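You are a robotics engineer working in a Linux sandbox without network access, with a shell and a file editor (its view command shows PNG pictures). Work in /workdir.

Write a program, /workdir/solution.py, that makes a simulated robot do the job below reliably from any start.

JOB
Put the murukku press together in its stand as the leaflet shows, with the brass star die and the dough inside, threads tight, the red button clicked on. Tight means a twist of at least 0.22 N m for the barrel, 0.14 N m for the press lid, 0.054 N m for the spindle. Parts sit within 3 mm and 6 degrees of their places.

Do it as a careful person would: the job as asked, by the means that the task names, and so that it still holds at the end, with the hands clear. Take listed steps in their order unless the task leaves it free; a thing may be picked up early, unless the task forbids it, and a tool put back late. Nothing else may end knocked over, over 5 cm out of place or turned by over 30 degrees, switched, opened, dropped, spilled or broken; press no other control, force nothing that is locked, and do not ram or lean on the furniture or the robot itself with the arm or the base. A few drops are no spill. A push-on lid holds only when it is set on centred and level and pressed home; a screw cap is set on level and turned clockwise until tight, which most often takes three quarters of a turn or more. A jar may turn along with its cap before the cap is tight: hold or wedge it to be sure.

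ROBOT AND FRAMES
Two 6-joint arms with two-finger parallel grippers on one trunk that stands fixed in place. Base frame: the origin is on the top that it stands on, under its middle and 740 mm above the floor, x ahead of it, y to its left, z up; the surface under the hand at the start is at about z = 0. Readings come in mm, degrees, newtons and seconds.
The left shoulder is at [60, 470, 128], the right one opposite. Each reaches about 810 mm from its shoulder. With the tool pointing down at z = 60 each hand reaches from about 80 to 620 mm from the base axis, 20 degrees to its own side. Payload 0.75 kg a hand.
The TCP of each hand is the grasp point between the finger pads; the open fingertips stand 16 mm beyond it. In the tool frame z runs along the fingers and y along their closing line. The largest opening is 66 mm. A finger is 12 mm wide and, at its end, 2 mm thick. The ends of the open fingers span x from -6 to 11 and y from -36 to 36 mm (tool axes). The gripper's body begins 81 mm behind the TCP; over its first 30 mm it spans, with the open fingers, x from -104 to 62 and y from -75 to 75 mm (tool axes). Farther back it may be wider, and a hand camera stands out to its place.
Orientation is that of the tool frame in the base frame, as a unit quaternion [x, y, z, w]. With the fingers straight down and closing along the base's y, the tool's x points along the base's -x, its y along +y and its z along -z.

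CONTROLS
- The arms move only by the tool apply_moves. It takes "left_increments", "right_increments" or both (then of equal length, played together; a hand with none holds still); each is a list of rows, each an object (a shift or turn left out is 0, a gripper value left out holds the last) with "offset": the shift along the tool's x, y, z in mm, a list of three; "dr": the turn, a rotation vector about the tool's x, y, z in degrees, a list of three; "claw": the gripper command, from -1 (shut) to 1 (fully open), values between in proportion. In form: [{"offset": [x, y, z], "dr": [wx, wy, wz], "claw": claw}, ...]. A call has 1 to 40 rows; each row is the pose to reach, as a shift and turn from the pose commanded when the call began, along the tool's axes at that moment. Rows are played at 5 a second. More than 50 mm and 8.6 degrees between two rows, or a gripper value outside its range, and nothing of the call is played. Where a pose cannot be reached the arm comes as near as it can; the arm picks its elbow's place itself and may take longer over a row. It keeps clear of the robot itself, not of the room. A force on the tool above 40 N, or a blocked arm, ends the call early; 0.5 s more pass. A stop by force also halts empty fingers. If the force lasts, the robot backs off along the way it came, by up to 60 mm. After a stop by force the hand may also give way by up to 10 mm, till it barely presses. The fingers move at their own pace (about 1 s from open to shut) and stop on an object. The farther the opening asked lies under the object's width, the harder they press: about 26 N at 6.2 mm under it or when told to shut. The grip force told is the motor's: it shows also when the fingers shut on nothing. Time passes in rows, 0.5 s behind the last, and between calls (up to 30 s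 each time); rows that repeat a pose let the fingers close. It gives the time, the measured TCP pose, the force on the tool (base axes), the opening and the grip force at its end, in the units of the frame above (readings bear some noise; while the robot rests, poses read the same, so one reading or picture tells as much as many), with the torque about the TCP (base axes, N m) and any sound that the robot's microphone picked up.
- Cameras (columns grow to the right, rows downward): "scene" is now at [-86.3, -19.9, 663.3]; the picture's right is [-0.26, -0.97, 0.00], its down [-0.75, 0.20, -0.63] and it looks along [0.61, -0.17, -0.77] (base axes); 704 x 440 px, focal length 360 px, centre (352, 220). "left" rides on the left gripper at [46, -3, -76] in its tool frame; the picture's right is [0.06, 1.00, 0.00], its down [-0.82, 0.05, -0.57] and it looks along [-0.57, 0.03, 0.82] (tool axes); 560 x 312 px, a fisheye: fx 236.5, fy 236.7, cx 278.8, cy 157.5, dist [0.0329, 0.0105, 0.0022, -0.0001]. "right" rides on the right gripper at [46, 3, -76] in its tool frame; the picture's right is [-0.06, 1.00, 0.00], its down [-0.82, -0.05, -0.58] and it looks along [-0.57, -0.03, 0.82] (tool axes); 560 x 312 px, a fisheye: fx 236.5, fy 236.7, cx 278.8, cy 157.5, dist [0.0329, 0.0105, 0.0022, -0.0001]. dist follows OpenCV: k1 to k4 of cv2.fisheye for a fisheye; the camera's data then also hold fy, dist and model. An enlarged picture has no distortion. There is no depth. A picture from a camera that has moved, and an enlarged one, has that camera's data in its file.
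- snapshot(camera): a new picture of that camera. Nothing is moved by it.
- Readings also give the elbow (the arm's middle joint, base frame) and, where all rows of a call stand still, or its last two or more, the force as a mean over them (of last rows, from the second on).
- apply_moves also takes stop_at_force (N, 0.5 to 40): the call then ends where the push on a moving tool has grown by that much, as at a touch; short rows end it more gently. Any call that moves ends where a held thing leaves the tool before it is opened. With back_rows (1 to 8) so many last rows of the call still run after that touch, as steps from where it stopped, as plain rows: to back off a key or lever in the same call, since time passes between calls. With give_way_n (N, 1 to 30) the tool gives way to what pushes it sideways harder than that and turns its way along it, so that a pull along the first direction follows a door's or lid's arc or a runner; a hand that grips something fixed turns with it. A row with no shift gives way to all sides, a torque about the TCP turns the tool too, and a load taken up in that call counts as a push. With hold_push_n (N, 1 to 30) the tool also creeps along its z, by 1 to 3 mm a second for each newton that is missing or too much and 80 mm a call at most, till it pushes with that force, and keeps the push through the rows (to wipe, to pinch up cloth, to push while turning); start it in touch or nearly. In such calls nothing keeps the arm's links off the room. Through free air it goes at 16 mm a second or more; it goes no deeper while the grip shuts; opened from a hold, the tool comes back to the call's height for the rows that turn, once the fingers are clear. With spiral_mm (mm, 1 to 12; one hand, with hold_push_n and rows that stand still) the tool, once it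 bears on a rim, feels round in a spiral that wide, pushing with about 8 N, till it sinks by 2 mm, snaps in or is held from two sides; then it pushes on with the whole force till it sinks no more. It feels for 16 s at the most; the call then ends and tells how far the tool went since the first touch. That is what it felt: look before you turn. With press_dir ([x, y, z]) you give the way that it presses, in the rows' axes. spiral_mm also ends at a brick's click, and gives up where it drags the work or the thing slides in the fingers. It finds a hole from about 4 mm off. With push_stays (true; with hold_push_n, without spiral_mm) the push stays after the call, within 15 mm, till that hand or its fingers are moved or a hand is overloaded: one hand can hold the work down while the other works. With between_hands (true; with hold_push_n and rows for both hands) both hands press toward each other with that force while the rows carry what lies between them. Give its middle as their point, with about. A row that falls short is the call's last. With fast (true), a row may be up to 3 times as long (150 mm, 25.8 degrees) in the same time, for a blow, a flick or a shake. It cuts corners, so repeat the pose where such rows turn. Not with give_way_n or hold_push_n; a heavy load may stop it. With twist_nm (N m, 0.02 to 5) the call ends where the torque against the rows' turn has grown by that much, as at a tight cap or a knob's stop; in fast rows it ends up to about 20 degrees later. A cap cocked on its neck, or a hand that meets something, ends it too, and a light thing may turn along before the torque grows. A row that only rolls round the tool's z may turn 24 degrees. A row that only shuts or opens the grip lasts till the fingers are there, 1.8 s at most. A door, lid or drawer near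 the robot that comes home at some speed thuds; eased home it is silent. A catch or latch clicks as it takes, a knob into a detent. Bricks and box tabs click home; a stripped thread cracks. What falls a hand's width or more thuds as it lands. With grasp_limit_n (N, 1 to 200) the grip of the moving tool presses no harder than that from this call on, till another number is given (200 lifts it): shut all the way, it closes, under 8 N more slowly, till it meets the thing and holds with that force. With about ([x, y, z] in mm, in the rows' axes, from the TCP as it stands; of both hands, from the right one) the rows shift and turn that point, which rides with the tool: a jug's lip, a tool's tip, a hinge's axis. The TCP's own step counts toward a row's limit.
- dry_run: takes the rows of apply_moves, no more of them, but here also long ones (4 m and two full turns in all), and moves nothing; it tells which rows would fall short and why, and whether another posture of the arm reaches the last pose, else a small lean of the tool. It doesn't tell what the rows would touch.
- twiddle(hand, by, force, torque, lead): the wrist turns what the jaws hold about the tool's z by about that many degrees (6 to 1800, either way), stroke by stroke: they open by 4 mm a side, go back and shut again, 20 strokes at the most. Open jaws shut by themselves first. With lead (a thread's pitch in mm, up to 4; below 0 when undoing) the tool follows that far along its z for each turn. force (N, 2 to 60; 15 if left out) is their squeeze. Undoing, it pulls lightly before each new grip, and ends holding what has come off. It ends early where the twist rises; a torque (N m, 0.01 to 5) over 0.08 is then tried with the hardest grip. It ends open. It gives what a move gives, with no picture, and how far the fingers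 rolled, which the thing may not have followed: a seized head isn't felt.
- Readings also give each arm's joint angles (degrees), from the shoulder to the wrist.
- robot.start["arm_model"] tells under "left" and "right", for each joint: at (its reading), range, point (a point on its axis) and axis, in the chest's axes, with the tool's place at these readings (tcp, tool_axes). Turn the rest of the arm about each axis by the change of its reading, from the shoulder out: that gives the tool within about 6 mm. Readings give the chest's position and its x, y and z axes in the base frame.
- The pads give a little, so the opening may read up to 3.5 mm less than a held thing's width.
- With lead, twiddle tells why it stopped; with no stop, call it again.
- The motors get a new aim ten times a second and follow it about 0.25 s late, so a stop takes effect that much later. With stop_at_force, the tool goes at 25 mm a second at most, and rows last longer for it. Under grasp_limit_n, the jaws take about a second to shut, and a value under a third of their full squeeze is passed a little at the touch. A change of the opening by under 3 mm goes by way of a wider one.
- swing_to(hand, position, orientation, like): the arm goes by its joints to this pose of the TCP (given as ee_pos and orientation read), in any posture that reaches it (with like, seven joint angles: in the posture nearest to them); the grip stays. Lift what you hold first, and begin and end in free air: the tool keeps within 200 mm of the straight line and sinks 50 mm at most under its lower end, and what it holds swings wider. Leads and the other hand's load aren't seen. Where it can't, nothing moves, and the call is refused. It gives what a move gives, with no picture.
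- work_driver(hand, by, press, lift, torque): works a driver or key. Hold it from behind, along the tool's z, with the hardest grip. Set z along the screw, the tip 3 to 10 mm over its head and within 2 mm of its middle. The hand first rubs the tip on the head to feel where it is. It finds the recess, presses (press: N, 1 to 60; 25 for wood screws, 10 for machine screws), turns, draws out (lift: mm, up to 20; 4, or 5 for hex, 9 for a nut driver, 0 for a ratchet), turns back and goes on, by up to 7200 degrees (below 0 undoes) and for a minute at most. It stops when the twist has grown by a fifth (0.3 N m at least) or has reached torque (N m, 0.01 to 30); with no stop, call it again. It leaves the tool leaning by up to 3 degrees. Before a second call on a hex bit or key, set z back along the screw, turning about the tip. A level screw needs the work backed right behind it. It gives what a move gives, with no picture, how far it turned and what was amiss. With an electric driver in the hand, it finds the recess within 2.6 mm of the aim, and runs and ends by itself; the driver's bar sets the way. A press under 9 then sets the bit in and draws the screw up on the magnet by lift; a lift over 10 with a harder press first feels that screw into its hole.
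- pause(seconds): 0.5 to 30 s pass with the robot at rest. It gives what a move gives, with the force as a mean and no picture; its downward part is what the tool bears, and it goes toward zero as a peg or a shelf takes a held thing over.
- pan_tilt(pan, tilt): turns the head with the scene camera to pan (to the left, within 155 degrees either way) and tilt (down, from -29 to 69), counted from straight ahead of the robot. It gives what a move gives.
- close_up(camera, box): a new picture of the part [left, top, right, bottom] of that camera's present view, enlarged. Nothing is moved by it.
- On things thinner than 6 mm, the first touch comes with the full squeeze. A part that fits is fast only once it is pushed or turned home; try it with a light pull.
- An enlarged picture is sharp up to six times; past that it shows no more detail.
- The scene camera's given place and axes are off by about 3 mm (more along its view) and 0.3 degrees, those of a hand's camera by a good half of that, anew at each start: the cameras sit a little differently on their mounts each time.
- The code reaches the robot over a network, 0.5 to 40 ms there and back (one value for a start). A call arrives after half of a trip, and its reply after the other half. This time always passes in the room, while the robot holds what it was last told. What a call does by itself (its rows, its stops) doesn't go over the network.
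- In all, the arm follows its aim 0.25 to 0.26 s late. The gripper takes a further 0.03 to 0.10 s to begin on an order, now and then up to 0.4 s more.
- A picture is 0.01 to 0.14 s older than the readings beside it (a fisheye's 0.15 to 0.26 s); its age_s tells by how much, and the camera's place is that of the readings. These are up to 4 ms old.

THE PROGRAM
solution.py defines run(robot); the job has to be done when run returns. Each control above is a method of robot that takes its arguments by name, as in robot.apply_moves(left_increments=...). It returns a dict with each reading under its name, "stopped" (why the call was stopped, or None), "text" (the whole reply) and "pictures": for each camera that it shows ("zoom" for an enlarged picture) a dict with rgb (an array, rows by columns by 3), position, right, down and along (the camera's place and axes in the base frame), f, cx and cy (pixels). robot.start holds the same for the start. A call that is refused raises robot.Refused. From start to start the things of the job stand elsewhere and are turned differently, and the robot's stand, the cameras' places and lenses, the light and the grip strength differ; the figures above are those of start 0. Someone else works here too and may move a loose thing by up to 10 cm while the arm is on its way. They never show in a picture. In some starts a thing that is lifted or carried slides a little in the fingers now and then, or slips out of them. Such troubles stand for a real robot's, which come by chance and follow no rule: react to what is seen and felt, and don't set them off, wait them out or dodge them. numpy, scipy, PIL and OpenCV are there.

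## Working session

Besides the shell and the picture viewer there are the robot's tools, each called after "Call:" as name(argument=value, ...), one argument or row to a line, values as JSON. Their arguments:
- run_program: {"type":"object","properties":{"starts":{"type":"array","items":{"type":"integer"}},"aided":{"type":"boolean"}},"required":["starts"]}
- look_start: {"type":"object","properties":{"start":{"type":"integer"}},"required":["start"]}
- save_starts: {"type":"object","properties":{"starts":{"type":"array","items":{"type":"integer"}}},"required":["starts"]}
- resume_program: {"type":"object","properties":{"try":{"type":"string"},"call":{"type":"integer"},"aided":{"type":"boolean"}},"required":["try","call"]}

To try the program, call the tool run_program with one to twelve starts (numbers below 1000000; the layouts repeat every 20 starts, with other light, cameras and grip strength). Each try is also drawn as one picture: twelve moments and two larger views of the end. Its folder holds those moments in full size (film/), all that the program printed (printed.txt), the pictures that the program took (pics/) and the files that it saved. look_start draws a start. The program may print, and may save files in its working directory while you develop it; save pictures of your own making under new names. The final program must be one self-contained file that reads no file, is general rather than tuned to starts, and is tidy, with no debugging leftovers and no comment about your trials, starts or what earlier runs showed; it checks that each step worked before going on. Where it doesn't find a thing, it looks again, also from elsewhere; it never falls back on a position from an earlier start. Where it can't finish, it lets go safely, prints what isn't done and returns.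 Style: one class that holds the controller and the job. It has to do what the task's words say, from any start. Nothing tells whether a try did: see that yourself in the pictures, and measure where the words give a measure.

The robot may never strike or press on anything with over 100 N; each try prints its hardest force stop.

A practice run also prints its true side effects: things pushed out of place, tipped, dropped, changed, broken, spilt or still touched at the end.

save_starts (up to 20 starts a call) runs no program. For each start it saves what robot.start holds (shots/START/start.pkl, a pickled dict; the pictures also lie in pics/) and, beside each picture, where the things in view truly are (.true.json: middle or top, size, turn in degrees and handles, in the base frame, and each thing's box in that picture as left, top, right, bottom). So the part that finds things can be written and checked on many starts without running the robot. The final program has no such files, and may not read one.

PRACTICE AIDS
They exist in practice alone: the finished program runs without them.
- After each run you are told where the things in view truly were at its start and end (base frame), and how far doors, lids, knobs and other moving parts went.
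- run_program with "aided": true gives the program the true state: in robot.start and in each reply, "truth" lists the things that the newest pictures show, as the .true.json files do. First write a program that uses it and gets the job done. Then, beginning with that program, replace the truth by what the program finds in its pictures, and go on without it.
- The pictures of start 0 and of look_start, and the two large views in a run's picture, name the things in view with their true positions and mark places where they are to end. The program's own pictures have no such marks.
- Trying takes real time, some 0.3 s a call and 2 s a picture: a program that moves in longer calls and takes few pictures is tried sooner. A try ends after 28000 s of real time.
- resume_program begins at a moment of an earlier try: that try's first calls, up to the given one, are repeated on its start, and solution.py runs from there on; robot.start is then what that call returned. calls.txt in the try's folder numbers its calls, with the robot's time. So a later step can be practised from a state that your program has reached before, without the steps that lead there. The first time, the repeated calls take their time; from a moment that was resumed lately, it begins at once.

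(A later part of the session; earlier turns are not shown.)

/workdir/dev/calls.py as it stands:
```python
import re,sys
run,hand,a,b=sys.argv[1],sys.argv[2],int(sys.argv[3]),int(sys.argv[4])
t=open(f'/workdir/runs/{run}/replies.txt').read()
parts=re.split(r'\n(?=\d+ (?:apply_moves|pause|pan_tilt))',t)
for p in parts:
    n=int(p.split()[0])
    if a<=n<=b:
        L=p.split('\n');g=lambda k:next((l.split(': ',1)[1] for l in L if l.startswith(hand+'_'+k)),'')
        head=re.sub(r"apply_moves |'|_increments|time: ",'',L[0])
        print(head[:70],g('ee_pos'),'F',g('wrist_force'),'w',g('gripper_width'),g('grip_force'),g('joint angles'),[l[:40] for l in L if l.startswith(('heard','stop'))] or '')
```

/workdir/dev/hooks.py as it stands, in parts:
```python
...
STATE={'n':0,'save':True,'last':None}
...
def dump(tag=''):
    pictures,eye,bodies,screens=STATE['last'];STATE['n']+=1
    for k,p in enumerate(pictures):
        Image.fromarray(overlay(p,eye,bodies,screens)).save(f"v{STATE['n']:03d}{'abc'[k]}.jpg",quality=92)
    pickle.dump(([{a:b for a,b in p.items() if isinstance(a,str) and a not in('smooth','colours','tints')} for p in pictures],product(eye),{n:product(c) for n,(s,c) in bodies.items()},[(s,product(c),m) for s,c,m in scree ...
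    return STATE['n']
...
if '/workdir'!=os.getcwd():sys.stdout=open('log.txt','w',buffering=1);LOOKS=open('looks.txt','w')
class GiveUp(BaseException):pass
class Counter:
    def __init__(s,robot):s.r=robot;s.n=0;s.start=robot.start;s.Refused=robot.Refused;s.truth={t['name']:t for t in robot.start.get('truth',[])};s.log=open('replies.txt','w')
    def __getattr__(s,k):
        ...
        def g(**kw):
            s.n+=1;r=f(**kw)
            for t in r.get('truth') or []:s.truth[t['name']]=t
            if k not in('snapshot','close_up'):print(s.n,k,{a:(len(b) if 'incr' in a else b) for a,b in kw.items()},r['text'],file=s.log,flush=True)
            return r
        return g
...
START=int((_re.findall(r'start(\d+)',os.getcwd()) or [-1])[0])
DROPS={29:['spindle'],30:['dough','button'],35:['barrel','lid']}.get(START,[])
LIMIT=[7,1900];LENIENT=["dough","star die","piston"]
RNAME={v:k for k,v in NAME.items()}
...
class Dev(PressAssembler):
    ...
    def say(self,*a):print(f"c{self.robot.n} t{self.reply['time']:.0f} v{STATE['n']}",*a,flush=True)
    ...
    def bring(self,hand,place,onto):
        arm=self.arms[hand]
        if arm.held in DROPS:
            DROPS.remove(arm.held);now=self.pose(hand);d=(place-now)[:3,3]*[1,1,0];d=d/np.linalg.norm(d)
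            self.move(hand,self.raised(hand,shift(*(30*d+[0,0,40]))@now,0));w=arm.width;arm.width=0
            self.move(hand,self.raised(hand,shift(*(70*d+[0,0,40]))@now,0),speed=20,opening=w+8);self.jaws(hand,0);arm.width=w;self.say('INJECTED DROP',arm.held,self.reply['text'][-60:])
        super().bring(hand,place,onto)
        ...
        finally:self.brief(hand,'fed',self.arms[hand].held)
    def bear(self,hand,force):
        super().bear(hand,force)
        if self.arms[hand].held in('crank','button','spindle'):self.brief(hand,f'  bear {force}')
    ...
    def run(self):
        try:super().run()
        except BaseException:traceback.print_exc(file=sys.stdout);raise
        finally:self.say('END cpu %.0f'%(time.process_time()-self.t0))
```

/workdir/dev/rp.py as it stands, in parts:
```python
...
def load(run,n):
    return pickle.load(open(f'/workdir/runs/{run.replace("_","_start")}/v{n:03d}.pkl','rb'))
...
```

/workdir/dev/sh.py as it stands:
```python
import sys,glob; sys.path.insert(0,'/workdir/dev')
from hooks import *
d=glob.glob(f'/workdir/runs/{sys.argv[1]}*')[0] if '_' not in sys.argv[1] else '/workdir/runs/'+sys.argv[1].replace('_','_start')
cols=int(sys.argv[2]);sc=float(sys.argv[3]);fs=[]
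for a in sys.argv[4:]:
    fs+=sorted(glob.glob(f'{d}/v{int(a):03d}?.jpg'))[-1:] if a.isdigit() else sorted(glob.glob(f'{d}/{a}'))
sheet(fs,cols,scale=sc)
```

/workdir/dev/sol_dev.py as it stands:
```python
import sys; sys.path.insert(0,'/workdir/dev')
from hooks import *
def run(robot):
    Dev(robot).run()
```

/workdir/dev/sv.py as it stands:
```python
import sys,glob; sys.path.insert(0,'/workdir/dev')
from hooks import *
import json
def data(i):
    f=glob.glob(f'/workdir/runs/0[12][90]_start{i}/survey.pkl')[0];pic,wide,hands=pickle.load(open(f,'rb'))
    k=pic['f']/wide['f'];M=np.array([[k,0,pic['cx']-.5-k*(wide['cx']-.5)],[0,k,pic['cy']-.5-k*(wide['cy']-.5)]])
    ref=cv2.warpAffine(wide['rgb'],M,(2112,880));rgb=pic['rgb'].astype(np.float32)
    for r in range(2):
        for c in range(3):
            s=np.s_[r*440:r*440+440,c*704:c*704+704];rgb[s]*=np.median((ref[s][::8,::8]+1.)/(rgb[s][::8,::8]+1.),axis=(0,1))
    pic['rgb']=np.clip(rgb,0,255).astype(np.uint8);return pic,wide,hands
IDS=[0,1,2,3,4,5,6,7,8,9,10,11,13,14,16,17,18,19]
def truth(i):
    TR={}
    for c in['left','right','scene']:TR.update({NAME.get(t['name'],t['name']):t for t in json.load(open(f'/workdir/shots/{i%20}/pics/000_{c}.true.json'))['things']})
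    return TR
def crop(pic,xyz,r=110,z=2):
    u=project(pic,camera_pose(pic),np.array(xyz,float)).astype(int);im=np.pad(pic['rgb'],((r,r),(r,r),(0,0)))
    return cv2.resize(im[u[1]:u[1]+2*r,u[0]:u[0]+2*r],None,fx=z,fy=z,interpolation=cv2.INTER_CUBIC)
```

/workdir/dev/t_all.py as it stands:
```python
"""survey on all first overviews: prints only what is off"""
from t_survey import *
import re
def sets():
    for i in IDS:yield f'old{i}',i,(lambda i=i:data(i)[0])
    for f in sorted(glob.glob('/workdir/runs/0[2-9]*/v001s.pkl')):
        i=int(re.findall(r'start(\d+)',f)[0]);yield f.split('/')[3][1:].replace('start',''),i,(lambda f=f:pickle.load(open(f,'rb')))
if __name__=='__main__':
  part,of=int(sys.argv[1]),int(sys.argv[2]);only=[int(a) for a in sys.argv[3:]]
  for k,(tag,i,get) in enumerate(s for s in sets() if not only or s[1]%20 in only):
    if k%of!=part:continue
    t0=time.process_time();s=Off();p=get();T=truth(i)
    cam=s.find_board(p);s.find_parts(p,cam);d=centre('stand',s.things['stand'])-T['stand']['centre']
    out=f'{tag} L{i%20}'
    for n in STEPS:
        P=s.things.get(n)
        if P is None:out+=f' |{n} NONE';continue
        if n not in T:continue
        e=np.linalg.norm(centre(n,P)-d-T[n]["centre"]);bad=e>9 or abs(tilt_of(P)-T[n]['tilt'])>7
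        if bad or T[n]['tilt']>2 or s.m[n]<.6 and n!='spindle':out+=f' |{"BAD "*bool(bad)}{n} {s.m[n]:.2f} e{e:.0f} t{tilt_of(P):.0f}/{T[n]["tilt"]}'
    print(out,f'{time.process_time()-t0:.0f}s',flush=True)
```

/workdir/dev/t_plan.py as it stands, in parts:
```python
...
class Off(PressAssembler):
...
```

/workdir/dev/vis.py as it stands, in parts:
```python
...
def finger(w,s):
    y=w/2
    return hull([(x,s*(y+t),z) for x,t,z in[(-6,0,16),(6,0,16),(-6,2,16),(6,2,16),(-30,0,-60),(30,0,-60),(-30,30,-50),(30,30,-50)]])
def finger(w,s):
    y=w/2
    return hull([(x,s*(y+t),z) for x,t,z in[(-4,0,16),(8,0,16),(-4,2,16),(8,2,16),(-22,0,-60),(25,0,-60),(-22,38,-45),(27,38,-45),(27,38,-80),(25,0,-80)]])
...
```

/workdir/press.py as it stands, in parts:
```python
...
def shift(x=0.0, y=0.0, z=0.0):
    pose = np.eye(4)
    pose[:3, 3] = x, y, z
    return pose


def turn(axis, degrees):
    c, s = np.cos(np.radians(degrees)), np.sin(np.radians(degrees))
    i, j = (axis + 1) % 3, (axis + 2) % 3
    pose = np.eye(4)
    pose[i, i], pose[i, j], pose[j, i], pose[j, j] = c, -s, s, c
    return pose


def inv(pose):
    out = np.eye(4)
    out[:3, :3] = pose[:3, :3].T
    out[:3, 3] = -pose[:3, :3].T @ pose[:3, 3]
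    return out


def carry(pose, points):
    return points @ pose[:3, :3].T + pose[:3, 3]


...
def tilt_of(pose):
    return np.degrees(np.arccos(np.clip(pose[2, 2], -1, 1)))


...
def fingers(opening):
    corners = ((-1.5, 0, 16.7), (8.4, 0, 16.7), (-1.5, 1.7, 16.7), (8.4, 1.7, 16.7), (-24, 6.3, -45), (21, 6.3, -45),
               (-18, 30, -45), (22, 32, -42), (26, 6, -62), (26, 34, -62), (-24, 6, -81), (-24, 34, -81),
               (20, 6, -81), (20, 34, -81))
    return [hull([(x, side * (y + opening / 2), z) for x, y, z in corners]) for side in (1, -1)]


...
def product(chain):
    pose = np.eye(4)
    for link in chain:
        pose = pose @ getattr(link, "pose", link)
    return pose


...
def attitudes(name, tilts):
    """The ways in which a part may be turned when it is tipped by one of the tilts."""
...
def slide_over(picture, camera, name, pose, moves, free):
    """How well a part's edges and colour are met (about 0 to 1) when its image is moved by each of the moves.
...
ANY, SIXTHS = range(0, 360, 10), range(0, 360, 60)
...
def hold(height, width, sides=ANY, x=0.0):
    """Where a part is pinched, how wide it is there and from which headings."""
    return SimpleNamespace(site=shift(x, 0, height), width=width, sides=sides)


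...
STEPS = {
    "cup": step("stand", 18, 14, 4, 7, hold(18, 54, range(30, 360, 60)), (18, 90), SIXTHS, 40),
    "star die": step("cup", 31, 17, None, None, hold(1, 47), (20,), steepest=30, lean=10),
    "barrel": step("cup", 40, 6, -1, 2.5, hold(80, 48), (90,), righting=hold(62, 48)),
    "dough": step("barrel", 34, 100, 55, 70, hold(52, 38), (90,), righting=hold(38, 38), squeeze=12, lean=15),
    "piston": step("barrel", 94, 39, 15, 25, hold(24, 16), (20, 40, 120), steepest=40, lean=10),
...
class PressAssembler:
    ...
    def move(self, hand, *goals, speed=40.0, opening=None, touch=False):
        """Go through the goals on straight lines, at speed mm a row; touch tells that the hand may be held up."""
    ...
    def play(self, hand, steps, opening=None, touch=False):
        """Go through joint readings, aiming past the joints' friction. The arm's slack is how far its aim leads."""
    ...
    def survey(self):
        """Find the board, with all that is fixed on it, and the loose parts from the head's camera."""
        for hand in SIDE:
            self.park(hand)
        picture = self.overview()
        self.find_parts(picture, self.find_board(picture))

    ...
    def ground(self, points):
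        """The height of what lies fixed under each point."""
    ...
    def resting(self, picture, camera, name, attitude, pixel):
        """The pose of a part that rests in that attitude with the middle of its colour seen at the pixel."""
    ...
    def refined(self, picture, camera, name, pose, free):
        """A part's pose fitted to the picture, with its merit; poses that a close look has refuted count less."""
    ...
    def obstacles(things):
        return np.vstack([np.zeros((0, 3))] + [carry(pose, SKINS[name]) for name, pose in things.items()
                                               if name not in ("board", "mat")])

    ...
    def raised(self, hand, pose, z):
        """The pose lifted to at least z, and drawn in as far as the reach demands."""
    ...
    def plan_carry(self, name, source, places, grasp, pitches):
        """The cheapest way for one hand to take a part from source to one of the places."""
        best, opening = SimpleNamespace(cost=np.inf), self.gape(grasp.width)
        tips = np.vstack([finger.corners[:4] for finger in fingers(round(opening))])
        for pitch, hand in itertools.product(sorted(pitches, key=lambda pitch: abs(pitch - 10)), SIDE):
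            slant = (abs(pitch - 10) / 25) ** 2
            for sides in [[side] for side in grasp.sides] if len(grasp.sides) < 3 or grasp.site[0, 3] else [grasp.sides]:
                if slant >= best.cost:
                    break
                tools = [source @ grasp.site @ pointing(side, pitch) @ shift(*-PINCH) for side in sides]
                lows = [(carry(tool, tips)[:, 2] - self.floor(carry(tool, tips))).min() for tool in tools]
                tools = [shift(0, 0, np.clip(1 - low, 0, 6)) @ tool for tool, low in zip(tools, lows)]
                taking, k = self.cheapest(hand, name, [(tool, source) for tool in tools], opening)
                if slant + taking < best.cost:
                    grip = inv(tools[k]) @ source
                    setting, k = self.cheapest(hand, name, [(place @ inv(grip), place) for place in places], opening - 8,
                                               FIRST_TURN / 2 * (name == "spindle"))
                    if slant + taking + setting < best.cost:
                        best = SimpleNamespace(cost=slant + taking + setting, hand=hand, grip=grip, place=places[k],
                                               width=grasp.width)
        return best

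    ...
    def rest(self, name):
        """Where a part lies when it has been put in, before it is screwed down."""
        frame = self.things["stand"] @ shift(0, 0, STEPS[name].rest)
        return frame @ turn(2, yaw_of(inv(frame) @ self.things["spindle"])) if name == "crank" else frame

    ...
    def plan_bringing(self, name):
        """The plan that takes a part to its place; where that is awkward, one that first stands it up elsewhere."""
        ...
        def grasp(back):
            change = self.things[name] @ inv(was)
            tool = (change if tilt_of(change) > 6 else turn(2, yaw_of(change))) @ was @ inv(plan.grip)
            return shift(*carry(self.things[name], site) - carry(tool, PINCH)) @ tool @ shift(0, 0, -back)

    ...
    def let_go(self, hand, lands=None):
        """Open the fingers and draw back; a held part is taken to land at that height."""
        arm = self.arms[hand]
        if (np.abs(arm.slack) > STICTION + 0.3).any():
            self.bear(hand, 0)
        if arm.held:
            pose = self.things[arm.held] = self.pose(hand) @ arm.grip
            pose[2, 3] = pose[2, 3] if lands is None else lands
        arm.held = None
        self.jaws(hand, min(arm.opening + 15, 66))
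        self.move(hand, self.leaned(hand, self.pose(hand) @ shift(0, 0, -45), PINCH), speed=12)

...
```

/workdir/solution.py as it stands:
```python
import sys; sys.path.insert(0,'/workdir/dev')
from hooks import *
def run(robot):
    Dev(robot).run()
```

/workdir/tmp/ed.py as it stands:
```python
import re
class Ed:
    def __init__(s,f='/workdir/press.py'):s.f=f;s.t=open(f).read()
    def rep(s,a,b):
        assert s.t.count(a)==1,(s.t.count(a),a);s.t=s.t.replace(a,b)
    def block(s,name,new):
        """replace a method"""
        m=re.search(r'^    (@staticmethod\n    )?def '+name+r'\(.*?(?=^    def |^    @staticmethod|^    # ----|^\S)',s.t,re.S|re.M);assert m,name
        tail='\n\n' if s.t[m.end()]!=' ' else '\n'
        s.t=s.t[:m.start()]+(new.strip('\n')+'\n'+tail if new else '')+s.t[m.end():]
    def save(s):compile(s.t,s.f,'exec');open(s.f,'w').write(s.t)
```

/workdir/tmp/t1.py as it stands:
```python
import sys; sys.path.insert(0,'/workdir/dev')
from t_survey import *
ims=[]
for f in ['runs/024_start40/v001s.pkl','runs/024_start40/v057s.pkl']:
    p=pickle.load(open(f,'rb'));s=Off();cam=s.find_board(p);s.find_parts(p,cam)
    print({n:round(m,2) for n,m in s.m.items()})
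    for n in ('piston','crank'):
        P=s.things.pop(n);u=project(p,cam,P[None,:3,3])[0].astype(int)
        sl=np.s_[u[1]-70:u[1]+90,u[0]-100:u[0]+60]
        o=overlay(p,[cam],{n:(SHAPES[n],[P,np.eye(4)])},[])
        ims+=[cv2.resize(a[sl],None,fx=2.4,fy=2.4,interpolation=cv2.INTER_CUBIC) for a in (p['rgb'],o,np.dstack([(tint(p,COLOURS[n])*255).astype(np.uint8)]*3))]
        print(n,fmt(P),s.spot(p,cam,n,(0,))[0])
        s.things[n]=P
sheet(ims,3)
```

```bash
cd /workdir; cat > tmp/e2.py <<'E'
import sys; sys.path.insert(0,'/workdir/tmp')
from ed import Ed
e=Ed()
e.rep('''            self.play(hand, steps[:len(steps) // 2], opening, touch)
''','''            self.play(hand, steps[:len(steps) // 2], opening, True)
''')
e.rep('''met[focus][0] < 0.55:''','''met[focus][0] < STEPS[focus].match:''')
e.rep('''def step(onto, rest, hover, down, sunk, grasp, toppled, turns=ANY, steepest=50, righting=None, squeeze=200, lean=5):''',
'''def step(onto, rest, hover, down, sunk, grasp, toppled, turns=ANY, steepest=50, righting=None, squeeze=200, lean=5,
         match=0.72):''')
e.rep('''    lean is the tilt in degrees that it may seem to have in its place.
''','''    lean is the tilt in degrees that it may seem to have in its place, match the share of its edges that a close
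    look has to bear out.
''')
e.rep('''hold(29, 23, x=64), lean=12),''','''hold(29, 23, x=64),
                  lean=12, match=0.6),''')
e.rep('''def attitudes(name, tilts):
    """The ways in which a part may be turned when it is tipped by one of the tilts."""
    for tilt in tilts:
        yaws = range(0, 360, 10 if name in ("crank", "spindle") else 20) if tilt % 180 or name == "crank" else [0]
        spins = range(0, 60, 20 if tilt % 180 else 10) if name in ("cup", "stand") else [0]
        for yaw, spin in itertools.product(yaws, spins):
            yield turn(2, yaw) @ turn(0, tilt) @ turn(2, spin)
''','''def attitudes(name, tilt):
    """The ways in which a part may be turned when it is tipped by that tilt."""
    yaws = range(0, 360, 10 if name in ("crank", "spindle") else 20) if tilt % 180 or name == "crank" else [0]
    spins = range(0, 60, 20 if tilt % 180 else 10) if name in ("cup", "stand") else [0]
    return [turn(2, yaw) @ turn(0, tilt) @ turn(2, spin) for yaw, spin in itertools.product(yaws, spins)]
''')
e.rep('''        found = []
        for (left, top''','''        found = {tilt: [] for tilt in tilts}
        for (left, top''')
e.rep('''            for attitude in attitudes(name, tilts):
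                pose = self.resting(picture, camera, name, attitude, centre)
                merit = slide_over(picture, camera, name, pose, moves, free)
                found.append((merit.max(), attitude, centre + moves[merit.argmax()]))
        fits = [self.refined(picture, camera, name, self.resting(picture, camera, name, attitude, pixel), free)
                for _, attitude, pixel in sorted(found, key=lambda one: -one[0])[:4]]
''','''            for tilt in tilts:
                for attitude in attitudes(name, tilt):
                    pose = self.resting(picture, camera, name, attitude, centre)
                    merit = slide_over(picture, camera, name, pose, moves, free)
                    found[tilt].append((merit.max(), attitude, centre + moves[merit.argmax()]))
        fits = [self.refined(picture, camera, name, self.resting(picture, camera, name, attitude, pixel), free)
                for tilt in tilts for _, attitude, pixel in sorted(found[tilt], key=lambda one: -one[0])[:4]]
''')
e.rep('''        """A part's pose fitted to the picture, with its merit; poses that a close look has refuted count less."""''',
'''        """A part's pose fitted to the picture, with its merit; unlikely poses and dead ends count less."""''')
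e.rep('''merit * (1 if upright else 0.85) * 0.6 ** refuted''','''merit * (1 if upright else 0.85 if tilt_of(pose) < 105 else 0.55) * 0.6 ** refuted''')
e.rep('''        if plan.cost == np.inf:
            raise RuntimeError(f"there is no way to grip the {name}")''','''        if plan.cost == np.inf:
            self.dead_ends.append((name, self.things.pop(name)))
            raise RuntimeError(f"there is no way to grip the {name}")''')
e.rep('''        self.dead_ends = []
''','''        self.dead_ends = []         # poses of parts that a close look has refuted, or that allow no grip
        self.taken_from = {}
''')
e.rep('''        """Look for a part from the head, then in its place in the press, then from each hand."""
        self.survey()
''','''        """Look for a part from the head, then in its place in the press, then from each hand."""
        if name in self.taken_from:
            self.things[name] = self.taken_from.pop(name)
        self.survey()
''')
e.rep('''        arm.held, arm.width, arm.grip = name, arm.opening, inv(self.pose(hand)) @ self.things.pop(name)
''','''        self.taken_from[name] = self.things.pop(name)
        arm.held, arm.width, arm.grip = name, arm.opening, inv(self.pose(hand)) @ self.taken_from[name]
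''')
e.save()
E
python3 tmp/e2.py; (python3 dev/t_all.py 0 2 > tmp/all0.txt & python3 dev/t_all.py 1 2 > tmp/all1.txt; wait); cat tmp/all0.txt tmp/all1.txt | sort -k2,2V | grep '|'; python3 tmp/t1.py
```

```text
22_0 L0 |crank 0.46 e8 t93/87 15s
23_20 L0 |star die 0.46 e1 t0/0 |crank 0.33 e8 t90/87 11s
24_40 L0 |crank 0.41 e6 t92/87 18s
old0 L0 |crank 0.46 e6 t93/87 13s
22_1 L1 |cup 0.75 e1 t18/18 12s
23_21 L1 |cup 0.74 e2 t18/18 10s
old1 L1 |cup 0.75 e1 t18/18 11s
22_2 L2 |cup 0.52 e0 t0/0 |piston 0.93 e1 t30/31 24s
old2 L2 |cup 0.54 e0 t0/0 |piston 0.91 e1 t31/31 28s
23_23 L3 |cup 0.92 e1 t0/4 7s
old3 L3 |cup 0.93 e1 t0/4 |piston 0.60 e1 t0/0 8s
22_4 L4 |button NONE 7s
old4 L4 |button NONE 10s
24_26 L6 |lid 0.55 e0 t0/0 13s
23_27 L7 |BAD button 0.76 e1 t0/11 11s
old7 L7 |BAD button 0.78 e1 t0/11 15s
22_8 L8 |star die 0.57 e2 t0/0 5s
old8 L8 |star die 0.55 e2 t0/0 8s
22_11 L11 |barrel 0.45 e1 t91/90 7s
23_31 L11 |barrel 0.45 e2 t90/90 7s
24_51 L11 |barrel 0.50 e3 t91/90 6s
old11 L11 |barrel 0.47 e2 t91/90 9s
21_13 L13 |piston 0.85 e4 t39/40 8s
23_33 L13 |piston 0.82 e7 t39/40 11s
old13 L13 |piston 0.83 e6 t40/40 9s
22_14 L14 |piston 0.77 e6 t42/42 |crank 0.52 e1 t0/0 10s
23_34 L14 |piston 0.82 e4 t42/42 |crank 0.49 e3 t0/0 10s
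old14 L14 |piston 0.82 e6 t42/42 |crank 0.49 e1 t0/0 12s
22_18 L18 |lid 0.96 e1 t24/25 6s
old18 L18 |lid 0.95 e1 t24/25 7s
{'stand': np.float64(0.67), 'star die': np.float64(0.85), 'spindle': np.float64(0.55), 'cup': np.float64(0.72), 'barrel': np.float64(0.64), 'dough': np.float64(0.92), 'piston': np.float64(0.62), 'lid': np.float64(1.18), 'crank': np.float64(0.41), 'button': np.float64(1.26)}
piston [196.6 -65.6 10.7] tilt 3.6,1.1 yaw 115 0.5790111662424465
crank [209.7 -278.0 23.5] tilt -48.6,-30.3 yaw 122 0.14806289667337788
{'stand': np.float64(0.34), 'star die': np.float64(0.28), 'spindle': np.float64(0.51), 'cup': np.float64(0.5), 'barrel': np.float64(0.28), 'dough': 0.0, 'piston': np.float64(0.76), 'lid': np.float64(1.17), 'crank': np.float64(0.42), 'button': np.float64(1.26)}
piston [196.1 -66.0 9.0] tilt -38.3,-0.4 yaw -85 0.48036881213402727
crank [208.9 -277.9 22.7] tilt -48.5,-30.3 yaw 122 0.12695606820924768
```

```bash
cd /workdir; grep -E "crank" runs/022_start0/looks.txt | head -14 | cut -c1-200;  grep -E "crank" runs/022_start0/log.txt | head -8 | cut -c1-200
```

```text
v128 c499 r crank dH [-0.9  3.6  2.5] 0.6d crank:0.84/601 rest 0.93 [202.8 -276.4 27.3] tilt -50.4,-26.9 yaw 130 T[173.0, -263.0] z[-5.0, 39.0] y119 t87
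v129 c501 r crank dH [-1.2  1.4  2.1] 0.4d crank:0.92/408 rest 0.99 [203.0 -276.8 25.8] tilt -50.4,-26.7 yaw 130 T[173.0, -263.0] z[-5.0, 39.0] y119 t87
v130 c507 r crank dH [-0.7  2.7  3.4] 0.3d crank:0.84/586 rest 0.86 [202.1 -274.7 28.4] tilt -50.4,-26.9 yaw 131 T[173.0, -263.0] z[-5.0, 39.0] y119 t87
v131 c509 r crank dH [ 0.7  0.1 -0.3] 1.0d crank:0.90/392 rest 0.98 [203.9 -275.7 24.5] tilt -50.3,-27.1 yaw 129 T[173.0, -263.0] z[-5.0, 39.0] y119 t87
v132 c511 r crank dH [ 1.5  0.7 -0.8] 0.2d crank:0.90/397 rest 0.97 [203.9 -275.7 24.5] tilt -50.3,-27.1 yaw 129 T[173.0, -263.0] z[-5.0, 39.0] y119 t87
v133 c516 r None dH [-0.4  0.7  2.3] 0.5d crank:0.69/246 rest 0.81 held [250.3 40.8 31.9] tilt -1.2,-2.0 yaw -118 T[238.0, 9.0] z[26.0, 75.0] y-118 t1
v134 c518 r None dH [-1.1  0.5 -0.8] 0.4d crank:0.73/246 rest 0.80 held [250.5 38.0 14.5] tilt -1.1,-0.3 yaw -120 T[238.0, 7.0] z[12.0, 60.0] y-121 t0
v135 c525 r crank dH [ 2.  -0.8 -2.8] 0.4d crank:0.76/557 rest 0.85 [252.6 36.4 11.4] tilt 0.7,0.5 yaw -123 T[238.0, 7.0] z[12.0, 59.0] y-121 t0
v136 c530 l crank dH [0.1 1.1 2.4] 0.6d crank:0.89/663 rest 0.86 [253.2 40.2 17.9] tilt -2.6,-3.5 yaw -121 T[238.0, 7.0] z[12.0, 59.0] y-121 t0
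v137 c532 l crank dH [1.3 1.4 2.3] 0.4d crank:1.00/418 rest 0.00 [253.2 40.2 17.9] tilt -2.6,-3.5 yaw -121 T[238.0, 7.0] z[12.0, 59.0] y-121 t0
v138 c534 l crank dH [-1.   0.4 -1.2] 0.3d crank:0.95/392 rest 0.00 [253.2 40.2 17.9] tilt -2.6,-3.5 yaw -121 T[238.0, 7.0] z[12.0, 59.0] y-121 t0
v139 c536 l crank dH [ 0.6 -1.  -0.4] 0.3d crank:0.95/405 rest 0.00 [253.2 40.2 17.9] tilt -2.6,-3.5 yaw -121 T[238.0, 7.0] z[12.0, 59.0] y-121 t0
v140 c538 l crank dH [-0.5  0.2 -0.1] 0.2d crank:0.99/402 rest 0.00 [253.2 40.2 17.9] tilt -2.6,-3.5 yaw -121 T[238.0, 7.0] z[12.0, 59.0] y-121 t0
v141 c540 l crank dH [-0.8 -0.6  0.5] 0.1d crank:0.97/418 rest 0.00 [253.2 40.2 17.9] tilt -2.6,-3.5 yaw -121 T[238.0, 7.0] z[12.0, 59.0] y-121 t0
c13 t16 v1 survey cpu 13 stand [393.8 32.9 12.0] tilt -0.0,-0.0 yaw 29 T[395.0, 30.0] z[12.0, 40.0] y-90 t0 | cup [278.  41.  12.] | star die [425. 287.  24.] | barrel [353. 224.  12.] | dough [ 394. 
c494 t810 v127 PLAN crank RELAY 6.42 right [ 89.  47.  64. -42.  97. 125.] pitch 50
c504 t840 v129 PLAN crank RELAY 6.42 right [ 88.  46.  67. -43.  95. 125.] pitch 50
c513 t855 v132 took F[0.4, 0.5, -5.5] Mz0.02 w20.4 [202.9 -278.8 59.8] tilt -50.9,-25.8 yaw 128 stops so far: 1, the hardest at 42 N crank:T[173.0, -264.0] z[31.0, 74.0] y117 t87
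c525 t880 v135 PLAN crank direct 3.04 left [55. 29. 44. -7. 88. 19.] pitch 20
c542 t913 v141 took F[0.0, 0.6, -5.4] Mz0.01 w21.6 [251.5 42.7 49.1] tilt -2.0,-3.9 yaw -121 stops so far: 1, the hardest at 42 N crank:T[236.0, 10.0] z[43.0, 91.0] y-121 t1
c552 t926 v144 fed F[6.0, -10.3, 5.8] Mz-0.09 w21.6 [392.8 32.2 233.2] tilt 0.5,-0.4 yaw -36 stops so far: 1, the hardest at 42 N crank:T[422.0, 9.0] z[228.0, 280.0] y-36 t3
c700 t1079 v177 CHECK crank None T[424.0, 10.0] z[207.0, 265.0] y-34 t7
```

```bash
cd /workdir; python3 dev/calls.py 022_start0 right 494 514 | cut -c1-250; grep -n -B1 -A1 "c504\|c502\|c503" runs/022_start0/log.txt | cut -c1-300; python3 dev/sh.py 022_0 3 0.7 v128a.jpg v128b.jpg 129 v130a.jpg 131 132
```

```text
495 {left: 39} 824.0 [294.8, -486.9, 239.9] F [-0.5, 0.2, -0.6] w 65.8 0.0 [-4.3, -31.4, 0.0, 117.6, 0.2, 81.9, -2.7] 
496 {right: 20} 828.9 [247.6, -330.6, 137.2] F [1.0, -0.1, 1.5] w 44.9 0.1 [55.6, -19.0, 0.0, 130.5, -23.2, 74.9, -35.3] 
497 {right: 21} 833.6 [92.6, -241.9, 68.8] F [0.5, -0.3, 2.5] w 44.9 0.0 [118.2, -5.9, 0.0, 144.2, -47.7, 67.5, -70.4] 
500 {right: 4} 836.0 [114.6, -234.7, 37.1] F [0.7, -5.5, 0.3] w 44.9 0.1 [110.2, 5.7, 0.0, 139.4, -46.3, 66.6, -79.7] 
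502 {right: 4} 838.2 [126.2, -232.5, 25.9] F [-0.6, -2.0, 4.2] w 44.1 0.0 [107.5, 7.3, 0.0, 140.4, -49.0, 63.2, -79.0] ['stops so far: 1, the hardest at 42 N', 'stopped in row 4 (right hand): the force']
503 {right: 1} 839.1 [128.4, -236.3, 29.1] F [-4.9, -6.2, 16.6] w 56.3 0.1 [107.4, 6.8, 0.0, 140.6, -48.7, 64.4, -79.2] ['stops so far: 1, the hardest at 42 N']
504 {right: 4} 840.4 [94.2, -229.8, 56.6] F [1.2, 0.5, -5.4] w 59.1 0.1 [113.8, 3.0, 0.0, 136.6, -42.7, 71.0, -82.5] ['stops so far: 1, the hardest at 42 N']
505 {right: 9} 847.9 [101.3, -242.2, 71.0] F [-2.4, 3.6, -1.8] w 45.1 0.0 [111.0, -13.6, 0.0, 146.2, -44.1, 59.9, -73.8] ['stops so far: 1, the hardest at 42 N']
508 {right: 3} 850.1 [119.0, -240.0, 41.9] F [-1.3, 0.2, 3.6] w 45.1 0.0 [105.8, -8.3, 0.0, 148.9, -49.4, 52.0, -70.6] ['stops so far: 1, the hardest at 42 N']
510 {right: 4} 852.0 [134.5, -235.5, 19.9] F [-13.4, -12.5, 29.8] w 42.8 0.1 [101.3, -3.6, 0.0, 150.5, -56.6, 45.5, -66.8] ['stops so far: 1, the hardest at 42 N']
512 {right: 1, grasp_limit_n: 200} 853.6 [135.6, -233.0, 17.7] F [-2.9, -1.5, 8.1] w 20.4 26.2 [100.6, -3.1, 0.0, 150.5, -57.7, 44.4, -66.5] ['stops so far: 1, the hardest at 42 N']
513 {right: 3} 854.8 [138.8, -236.5, 53.9] F [0.4, 0.5, -5.5] w 20.4 25.8 [100.2, -11.3, 0.0, 148.4, -49.8, 51.1, -77.0] ['stops so far: 1, the hardest at 42 N']
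514 {right: 34} 862.4 [170.2, -101.8, 140.1] F [0.9, -6.1, -1.1] w 20.4 26.4 [94.1, 11.0, 0.0, 104.3, -44.1, 79.6, 16.1] ['stops so far: 1, the hardest at 42 N']
55-c494 t810 v127 PLAN crank RELAY 6.42 right [ 89.  47.  64. -42.  97. 125.] pitch 50
56:c502 t838 v129 TROUBLE Trouble('the right arm was stopped in row 4 (right hand): the force on the tool passed its limit at 42 N (the readings are from after the stop); the commanded pose is now the measured one') ['fit:1539', 'put_in:1380', 'take:1292', 'move:715', 'play:741']
57-the right arm was stopped in row 4 (right hand): the force on the tool passed its limit at 42 N (the readings are from after the stop); the commanded pose is now the measured one
58:c502 t838 v129 recover [(None, 65.3), (None, 44.1)]
59:c504 t840 v129 PLAN crank RELAY 6.42 right [ 88.  46.  67. -43.  95. 125.] pitch 50
60-c513 t855 v132 took F[0.4, 0.5, -5.5] Mz0.02 w20.4 [202.9 -278.8 59.8] tilt -50.9,-25.8 yaw 128 stops so far: 1, the hardest at 42 N crank:T[173.0, -264.0] z[31.0, 74.0] y117 t87
```

View /workdir/tmp/a.png

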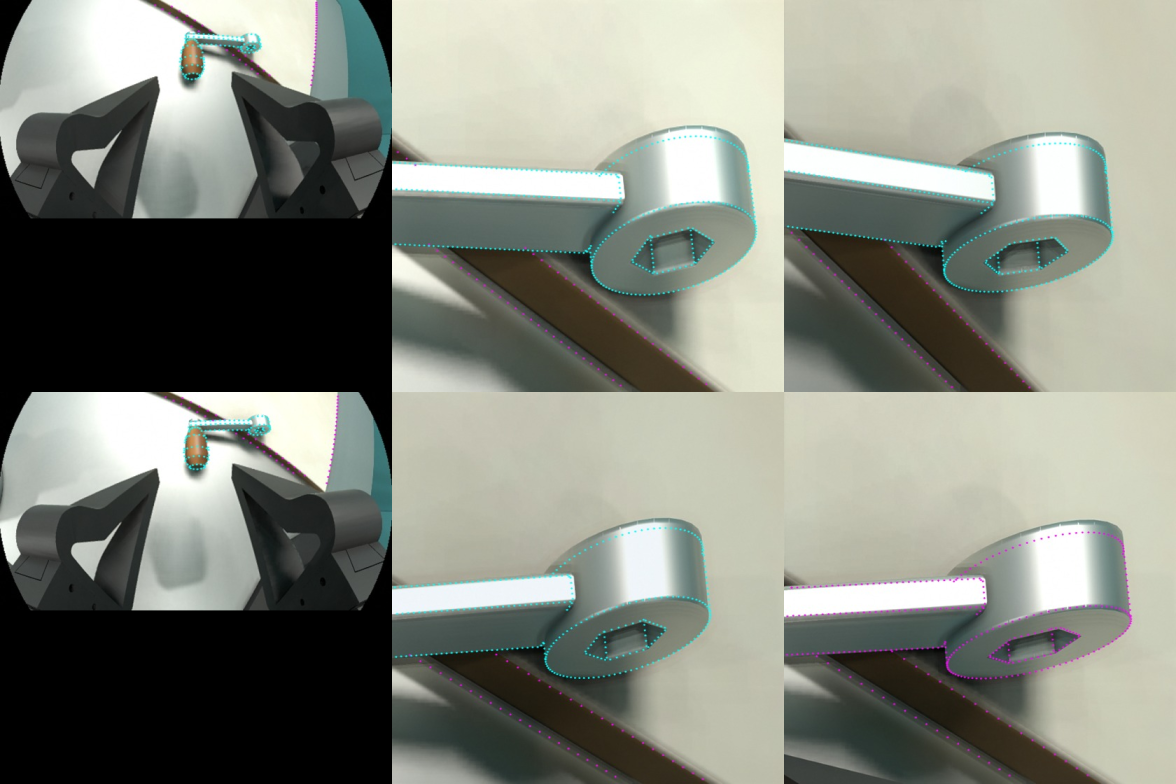

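```bash
cd /workdir; cat > tmp/e3.py <<'E'
import sys; sys.path.insert(0,'/workdir/tmp')
from ed import Ed
e=Ed()
e.rep('''                tools = [shift(0, 0, np.clip(1 - low, 0, 6)) @ tool for tool, low in zip(tools, lows)]
''','''                tools = [shift(0, 0, np.clip(spare - low, 0, 7)) @ tool for tool, low in zip(tools, lows)]
''')
e.rep('''        tips = np.vstack([finger.corners[:4] for finger in fingers(round(opening))])
''','''        tips = np.vstack([finger.corners[:4] for finger in fingers(round(opening))])
        spare = min(3.0, grasp.site[2, 3] / 3)
''')
e.rep('''            pose[2, 3] = pose[2, 3] if lands is None else lands
''','''            pose[2, 3] = pose[2, 3] if lands is None else lands
            del self.taken_from[arm.held]
''')
e.save()
e=Ed('/workdir/dev/hooks.py')
e.rep('''            for t in r.get('truth') or []:s.truth[t['name']]=t
''','''            for t in r.get('truth') or []:s.truth[t['name']]=t
            if k in('apply_moves','pause'):MOTION.append((s.n,k,kw,{a:b for a,b in r.items() if a not in('pictures','truth','text')},'short' in r['text'],dict(STATE.get('play') or {})));STATE['play']=None
''')
e.rep('''class GiveUp(BaseException):pass
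''','''class GiveUp(BaseException):pass
MOTION=[]
''')
e.rep('''    def bear(self,hand,force):
''','''    def play(self,hand,steps,opening=None,touch=False):
        a=self.arms[hand];STATE['play']=dict(steps=np.array(steps),touch=touch,slack=a.slack.copy(),held=a.held);super().play(hand,steps,opening,touch)
    def bear(self,hand,force):
''')
e.rep('''        finally:self.say('END cpu''','''        finally:pickle.dump(MOTION,open('motion.pkl','wb'));self.say('END cpu''')
e.rep('''DROPS={29:['spindle'],30:['dough','button'],35:['barrel','lid']}.get(START,[])''',
'''DROPS={46:['star die','piston'],48:['cup','crank'],49:['lid','button'],52:['dough','spindle']}.get(START,[])''')
e.rep('''            self.move(hand,self.raised(hand,shift(*(30*d+[0,0,40]))@now,0));w=arm.width;arm.width=0
            self.move(hand,self.raised(hand,shift(*(70*d+[0,0,40]))@now,0),speed=20,opening=w+8)''','''            self.move(hand,self.raised(hand,shift(*(30*d+[0,0,60]))@now,0));w=arm.width;arm.width=0
            self.move(hand,self.raised(hand,shift(*(80*d+[0,0,70]))@now,0),speed=25,opening=w+8)''')
e.rep('LIMIT=[7,1900]','LIMIT=[12,2100]')
e.save()
E
python3 tmp/e3.py; cat dev/t_plan.py
```

```text
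from sv import *
class Off(PressAssembler):
    def __init__(s,things):
        s.things=things;s.built=['stand'];s.arms={h:SimpleNamespace(error=np.zeros(18),held=None) for h in SIDE}
if __name__=='__main__':
  for i in [int(a) for a in sys.argv[1:]] or IDS:
    t0=time.process_time();s=Off(pickle.load(open(f'/workdir/tmp/things{i}.pkl','rb')));out=f'{i}'
    for n in STEPS:
        if n not in s.things:out+=f' |{n} NONE';s.things[n]=s.rest(n);s.built.append(n);continue
        for k in range(3):
            try:plan,direct=s.plan_bringing(n)
            except RuntimeError as e:out+=f' |{n[:3]} FAIL';break
            out+=f' |{n[:3]} {plan.hand[0]}{plan.cost:.1f} p{180-tilt_of(plan.grip):.0f}'+('' if direct else ' RELAY')
            if direct:break
            s.things[n]=plan.place
        s.things[n]=s.rest(n)@shift(0,0,-THREADS[n].travel if n in THREADS else 0);s.built.append(n)
    print(out,f'{time.process_time()-t0:.0f}s',flush=True)
```

```bash
cd /workdir; python3 dev/t_survey.py 0 >/dev/null; sed -i "s/s.things=things;/s.things=things;s.dead_ends=[];/" dev/t_plan.py; (python3 dev/t_plan.py 0 1 2 3 7 > tmp/p0.txt & python3 dev/t_plan.py 11 13 14 18 > tmp/p1.txt; wait); cat tmp/p0.txt tmp/p1.txt; cat > dev/t_topple.py <<'E'
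from t_plan import *
rng=np.random.default_rng(1)
for n in sys.argv[1:]:
  n=n.replace('_',' ')
  for tilt in [t for t in STEPS[n].toppled if abs(t)>60]+([0] if n=='star die' else []):
    out=f'{n} {tilt}:'
    for k in range(8):
        T=pickle.load(open('/workdir/tmp/things9.pkl','rb'));s=Off(T)
        for m in STEPS:
            if m==n:break
            T[m]=s.rest(m)@shift(0,0,-THREADS[m].travel if m in THREADS else 0);s.built.append(m)
        del T[n];pts=s.obstacles(T)
        while True:
            P=shift(rng.uniform(120,500),rng.uniform(-300,350),0)@turn(2,rng.uniform(0,360))@turn(0,tilt);B=carry(P,SKINS[n])
            if np.linalg.norm(pts[:,None,:2]-B[::5,:2],axis=2).min()>15:break
        P[2,3]+=(s.ground(B)-B[:,2]).max();T[n]=P;out+=f' |{P[0,3]:.0f},{P[1,3]:.0f}'
        for j in range(3):
            try:plan,direct=s.plan_bringing(n)
            except RuntimeError as e:out+=' FAIL';break
            out+=f' {plan.hand[0]}{plan.cost:.1f}'
            if direct:break
            T[n]=plan.place
    print(out,flush=True)
E
(timeout 500 python3 dev/t_topple.py cup star_die barrel dough > tmp/p0.txt & timeout 500 python3 dev/t_topple.py piston spindle button crank > tmp/p1.txt; wait); cat tmp/p0.txt tmp/p1.txt
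```

```text
0 |cup l3.8 p10 |sta l3.0 p10 |bar l1.9 p10 |dou r2.0 p30 |pis l2.6 p10 |lid r3.7 p20 |spi r3.3 p30 |cra r7.0 p50 RELAY |cra l3.0 p20 |but l2.2 p20 10s
1 |cup l3.9 p10 |sta l2.9 p10 |bar l1.9 p10 |dou l1.2 p10 |pis l2.9 p20 |lid l3.4 p20 |spi l4.5 p50 |cra r1.2 p10 RELAY |cra l1.8 p20 |but r4.6 p40 11s
2 |cup l3.7 p10 |sta l2.9 p10 |bar l1.9 p10 |dou r3.9 p40 |pis l2.7 p10 |lid l3.4 p20 |spi l4.5 p50 |cra r1.2 p10 RELAY |cra l3.2 p20 |but r5.3 p40 11s
3 |cup l3.9 p20 |sta l3.0 p0 |bar l1.9 p10 |dou r2.9 p40 |pis l2.5 p10 |lid r5.2 p30 |spi l4.5 p50 |cra l2.3 p30 |but r5.1 p40 5s
7 |cup l3.8 p10 |sta l2.9 p10 |bar l1.9 p10 |dou l1.2 p10 |pis r5.0 p30 |lid l3.2 p10 |spi l4.5 p50 |cra r1.2 p10 RELAY |cra l2.4 p20 |but l1.8 p20 10s
11 |cup l3.9 p10 |sta l2.9 p10 |bar l6.0 p50 |dou l1.2 p10 |pis r4.4 p30 |lid l3.4 p20 |spi l4.5 p50 |cra r1.3 p10 RELAY |cra l3.2 p20 |but l3.1 p20 13s
13 |cup r3.8 p10 |sta l2.9 p10 |bar l1.9 p10 |dou r1.3 p20 |pis r3.3 p20 |lid l3.1 p10 |spi r2.2 p30 |cra r1.2 p10 RELAY |cra l2.0 p20 |but r3.1 p30 16s
14 |cup l3.7 p10 |sta l2.9 p10 |bar l2.1 p20 |dou r1.4 p20 |pis r3.5 p20 |lid r3.4 p20 |spi r2.3 p30 |cra r3.0 p30 |but r2.8 p30 4s
18 |cup l3.7 p10 |sta l2.9 p10 |bar l1.9 p10 |dou l1.2 p10 |pis r4.9 p30 |lid l3.3 p10 |spi l4.5 p50 |cra r1.2 p10 RELAY |cra l2.2 p20 |but l2.2 p20 10s
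cup 90: |314,318 l8.0 l3.8 |435,-34 l9.4 l3.8 |130,190 FAIL |245,212 l8.3 l3.8 |292,-213 r9.0 l3.7 |485,171 l9.1 l3.8 |316,-225 r6.0 |135,44 l9.8 l3.8
star die 0: |144,117 l2.3 |176,233 l2.3 |224,-295 r3.0 |202,116 l2.3 |129,138 l2.3 |213,200 l2.3 |436,-259 r3.1 |183,-56 l2.3
barrel 90: |122,-129 r6.8 |160,112 l4.3 |499,-142 FAIL |148,-132 r5.1 |280,132 l6.5 |343,246 l6.6 |239,-97 r5.6 |306,-162 r5.3
dough 90: |312,210 l4.3 |191,-45 r5.9 |440,-46 r9.5 l1.2 |237,-43 r8.1 l1.2 |196,342 l4.6 |257,117 l5.6 |308,332 l4.2 |464,-289 FAIL
piston 120: |314,318 FAIL |435,-34 FAIL |130,190 FAIL |245,212 FAIL |292,-213 FAIL |197,-129 FAIL |485,171 FAIL |316,-225 FAIL
spindle 84: |135,44 l5.9 |144,117 l4.7 |345,-131 r5.8 |176,233 l5.3 |193,-247 r6.0 |224,-295 r4.6 |202,116 l3.7 |129,138 l4.6
button 90: |213,200 l5.8 |436,-259 r9.4 l1.8 |183,-56 r5.3 |122,-129 r5.8 |160,112 l7.9 l1.8 |250,53 r6.8 |499,-142 FAIL |148,-132 r5.3
crank 88: |385,-216 r7.3 l2.3 |280,132 l6.9 l2.0 |343,246 l7.0 l2.2 |162,-168 r7.2 l2.4 |239,-97 r5.3 l2.4 |306,-162 r5.8 l2.3 |312,210 l6.0 l2.0 |487,-39 FAIL
crank -88: |442,-219 r5.8 l2.1 |191,-45 r5.7 l2.1 |440,-46 l8.1 l2.5 |237,-43 l8.4 l2.0 |196,342 l5.5 l1.8 |257,117 l5.5 l2.5 |308,332 l6.6 l2.0 |464,-289 r7.0 l2.1
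```

```bash
cd /workdir; cp dev/sol_dev.py solution.py; pgrep -af "free|mem" | head
```

```text
6 [kworker/R-kvfree_rcu_reclaim]
```

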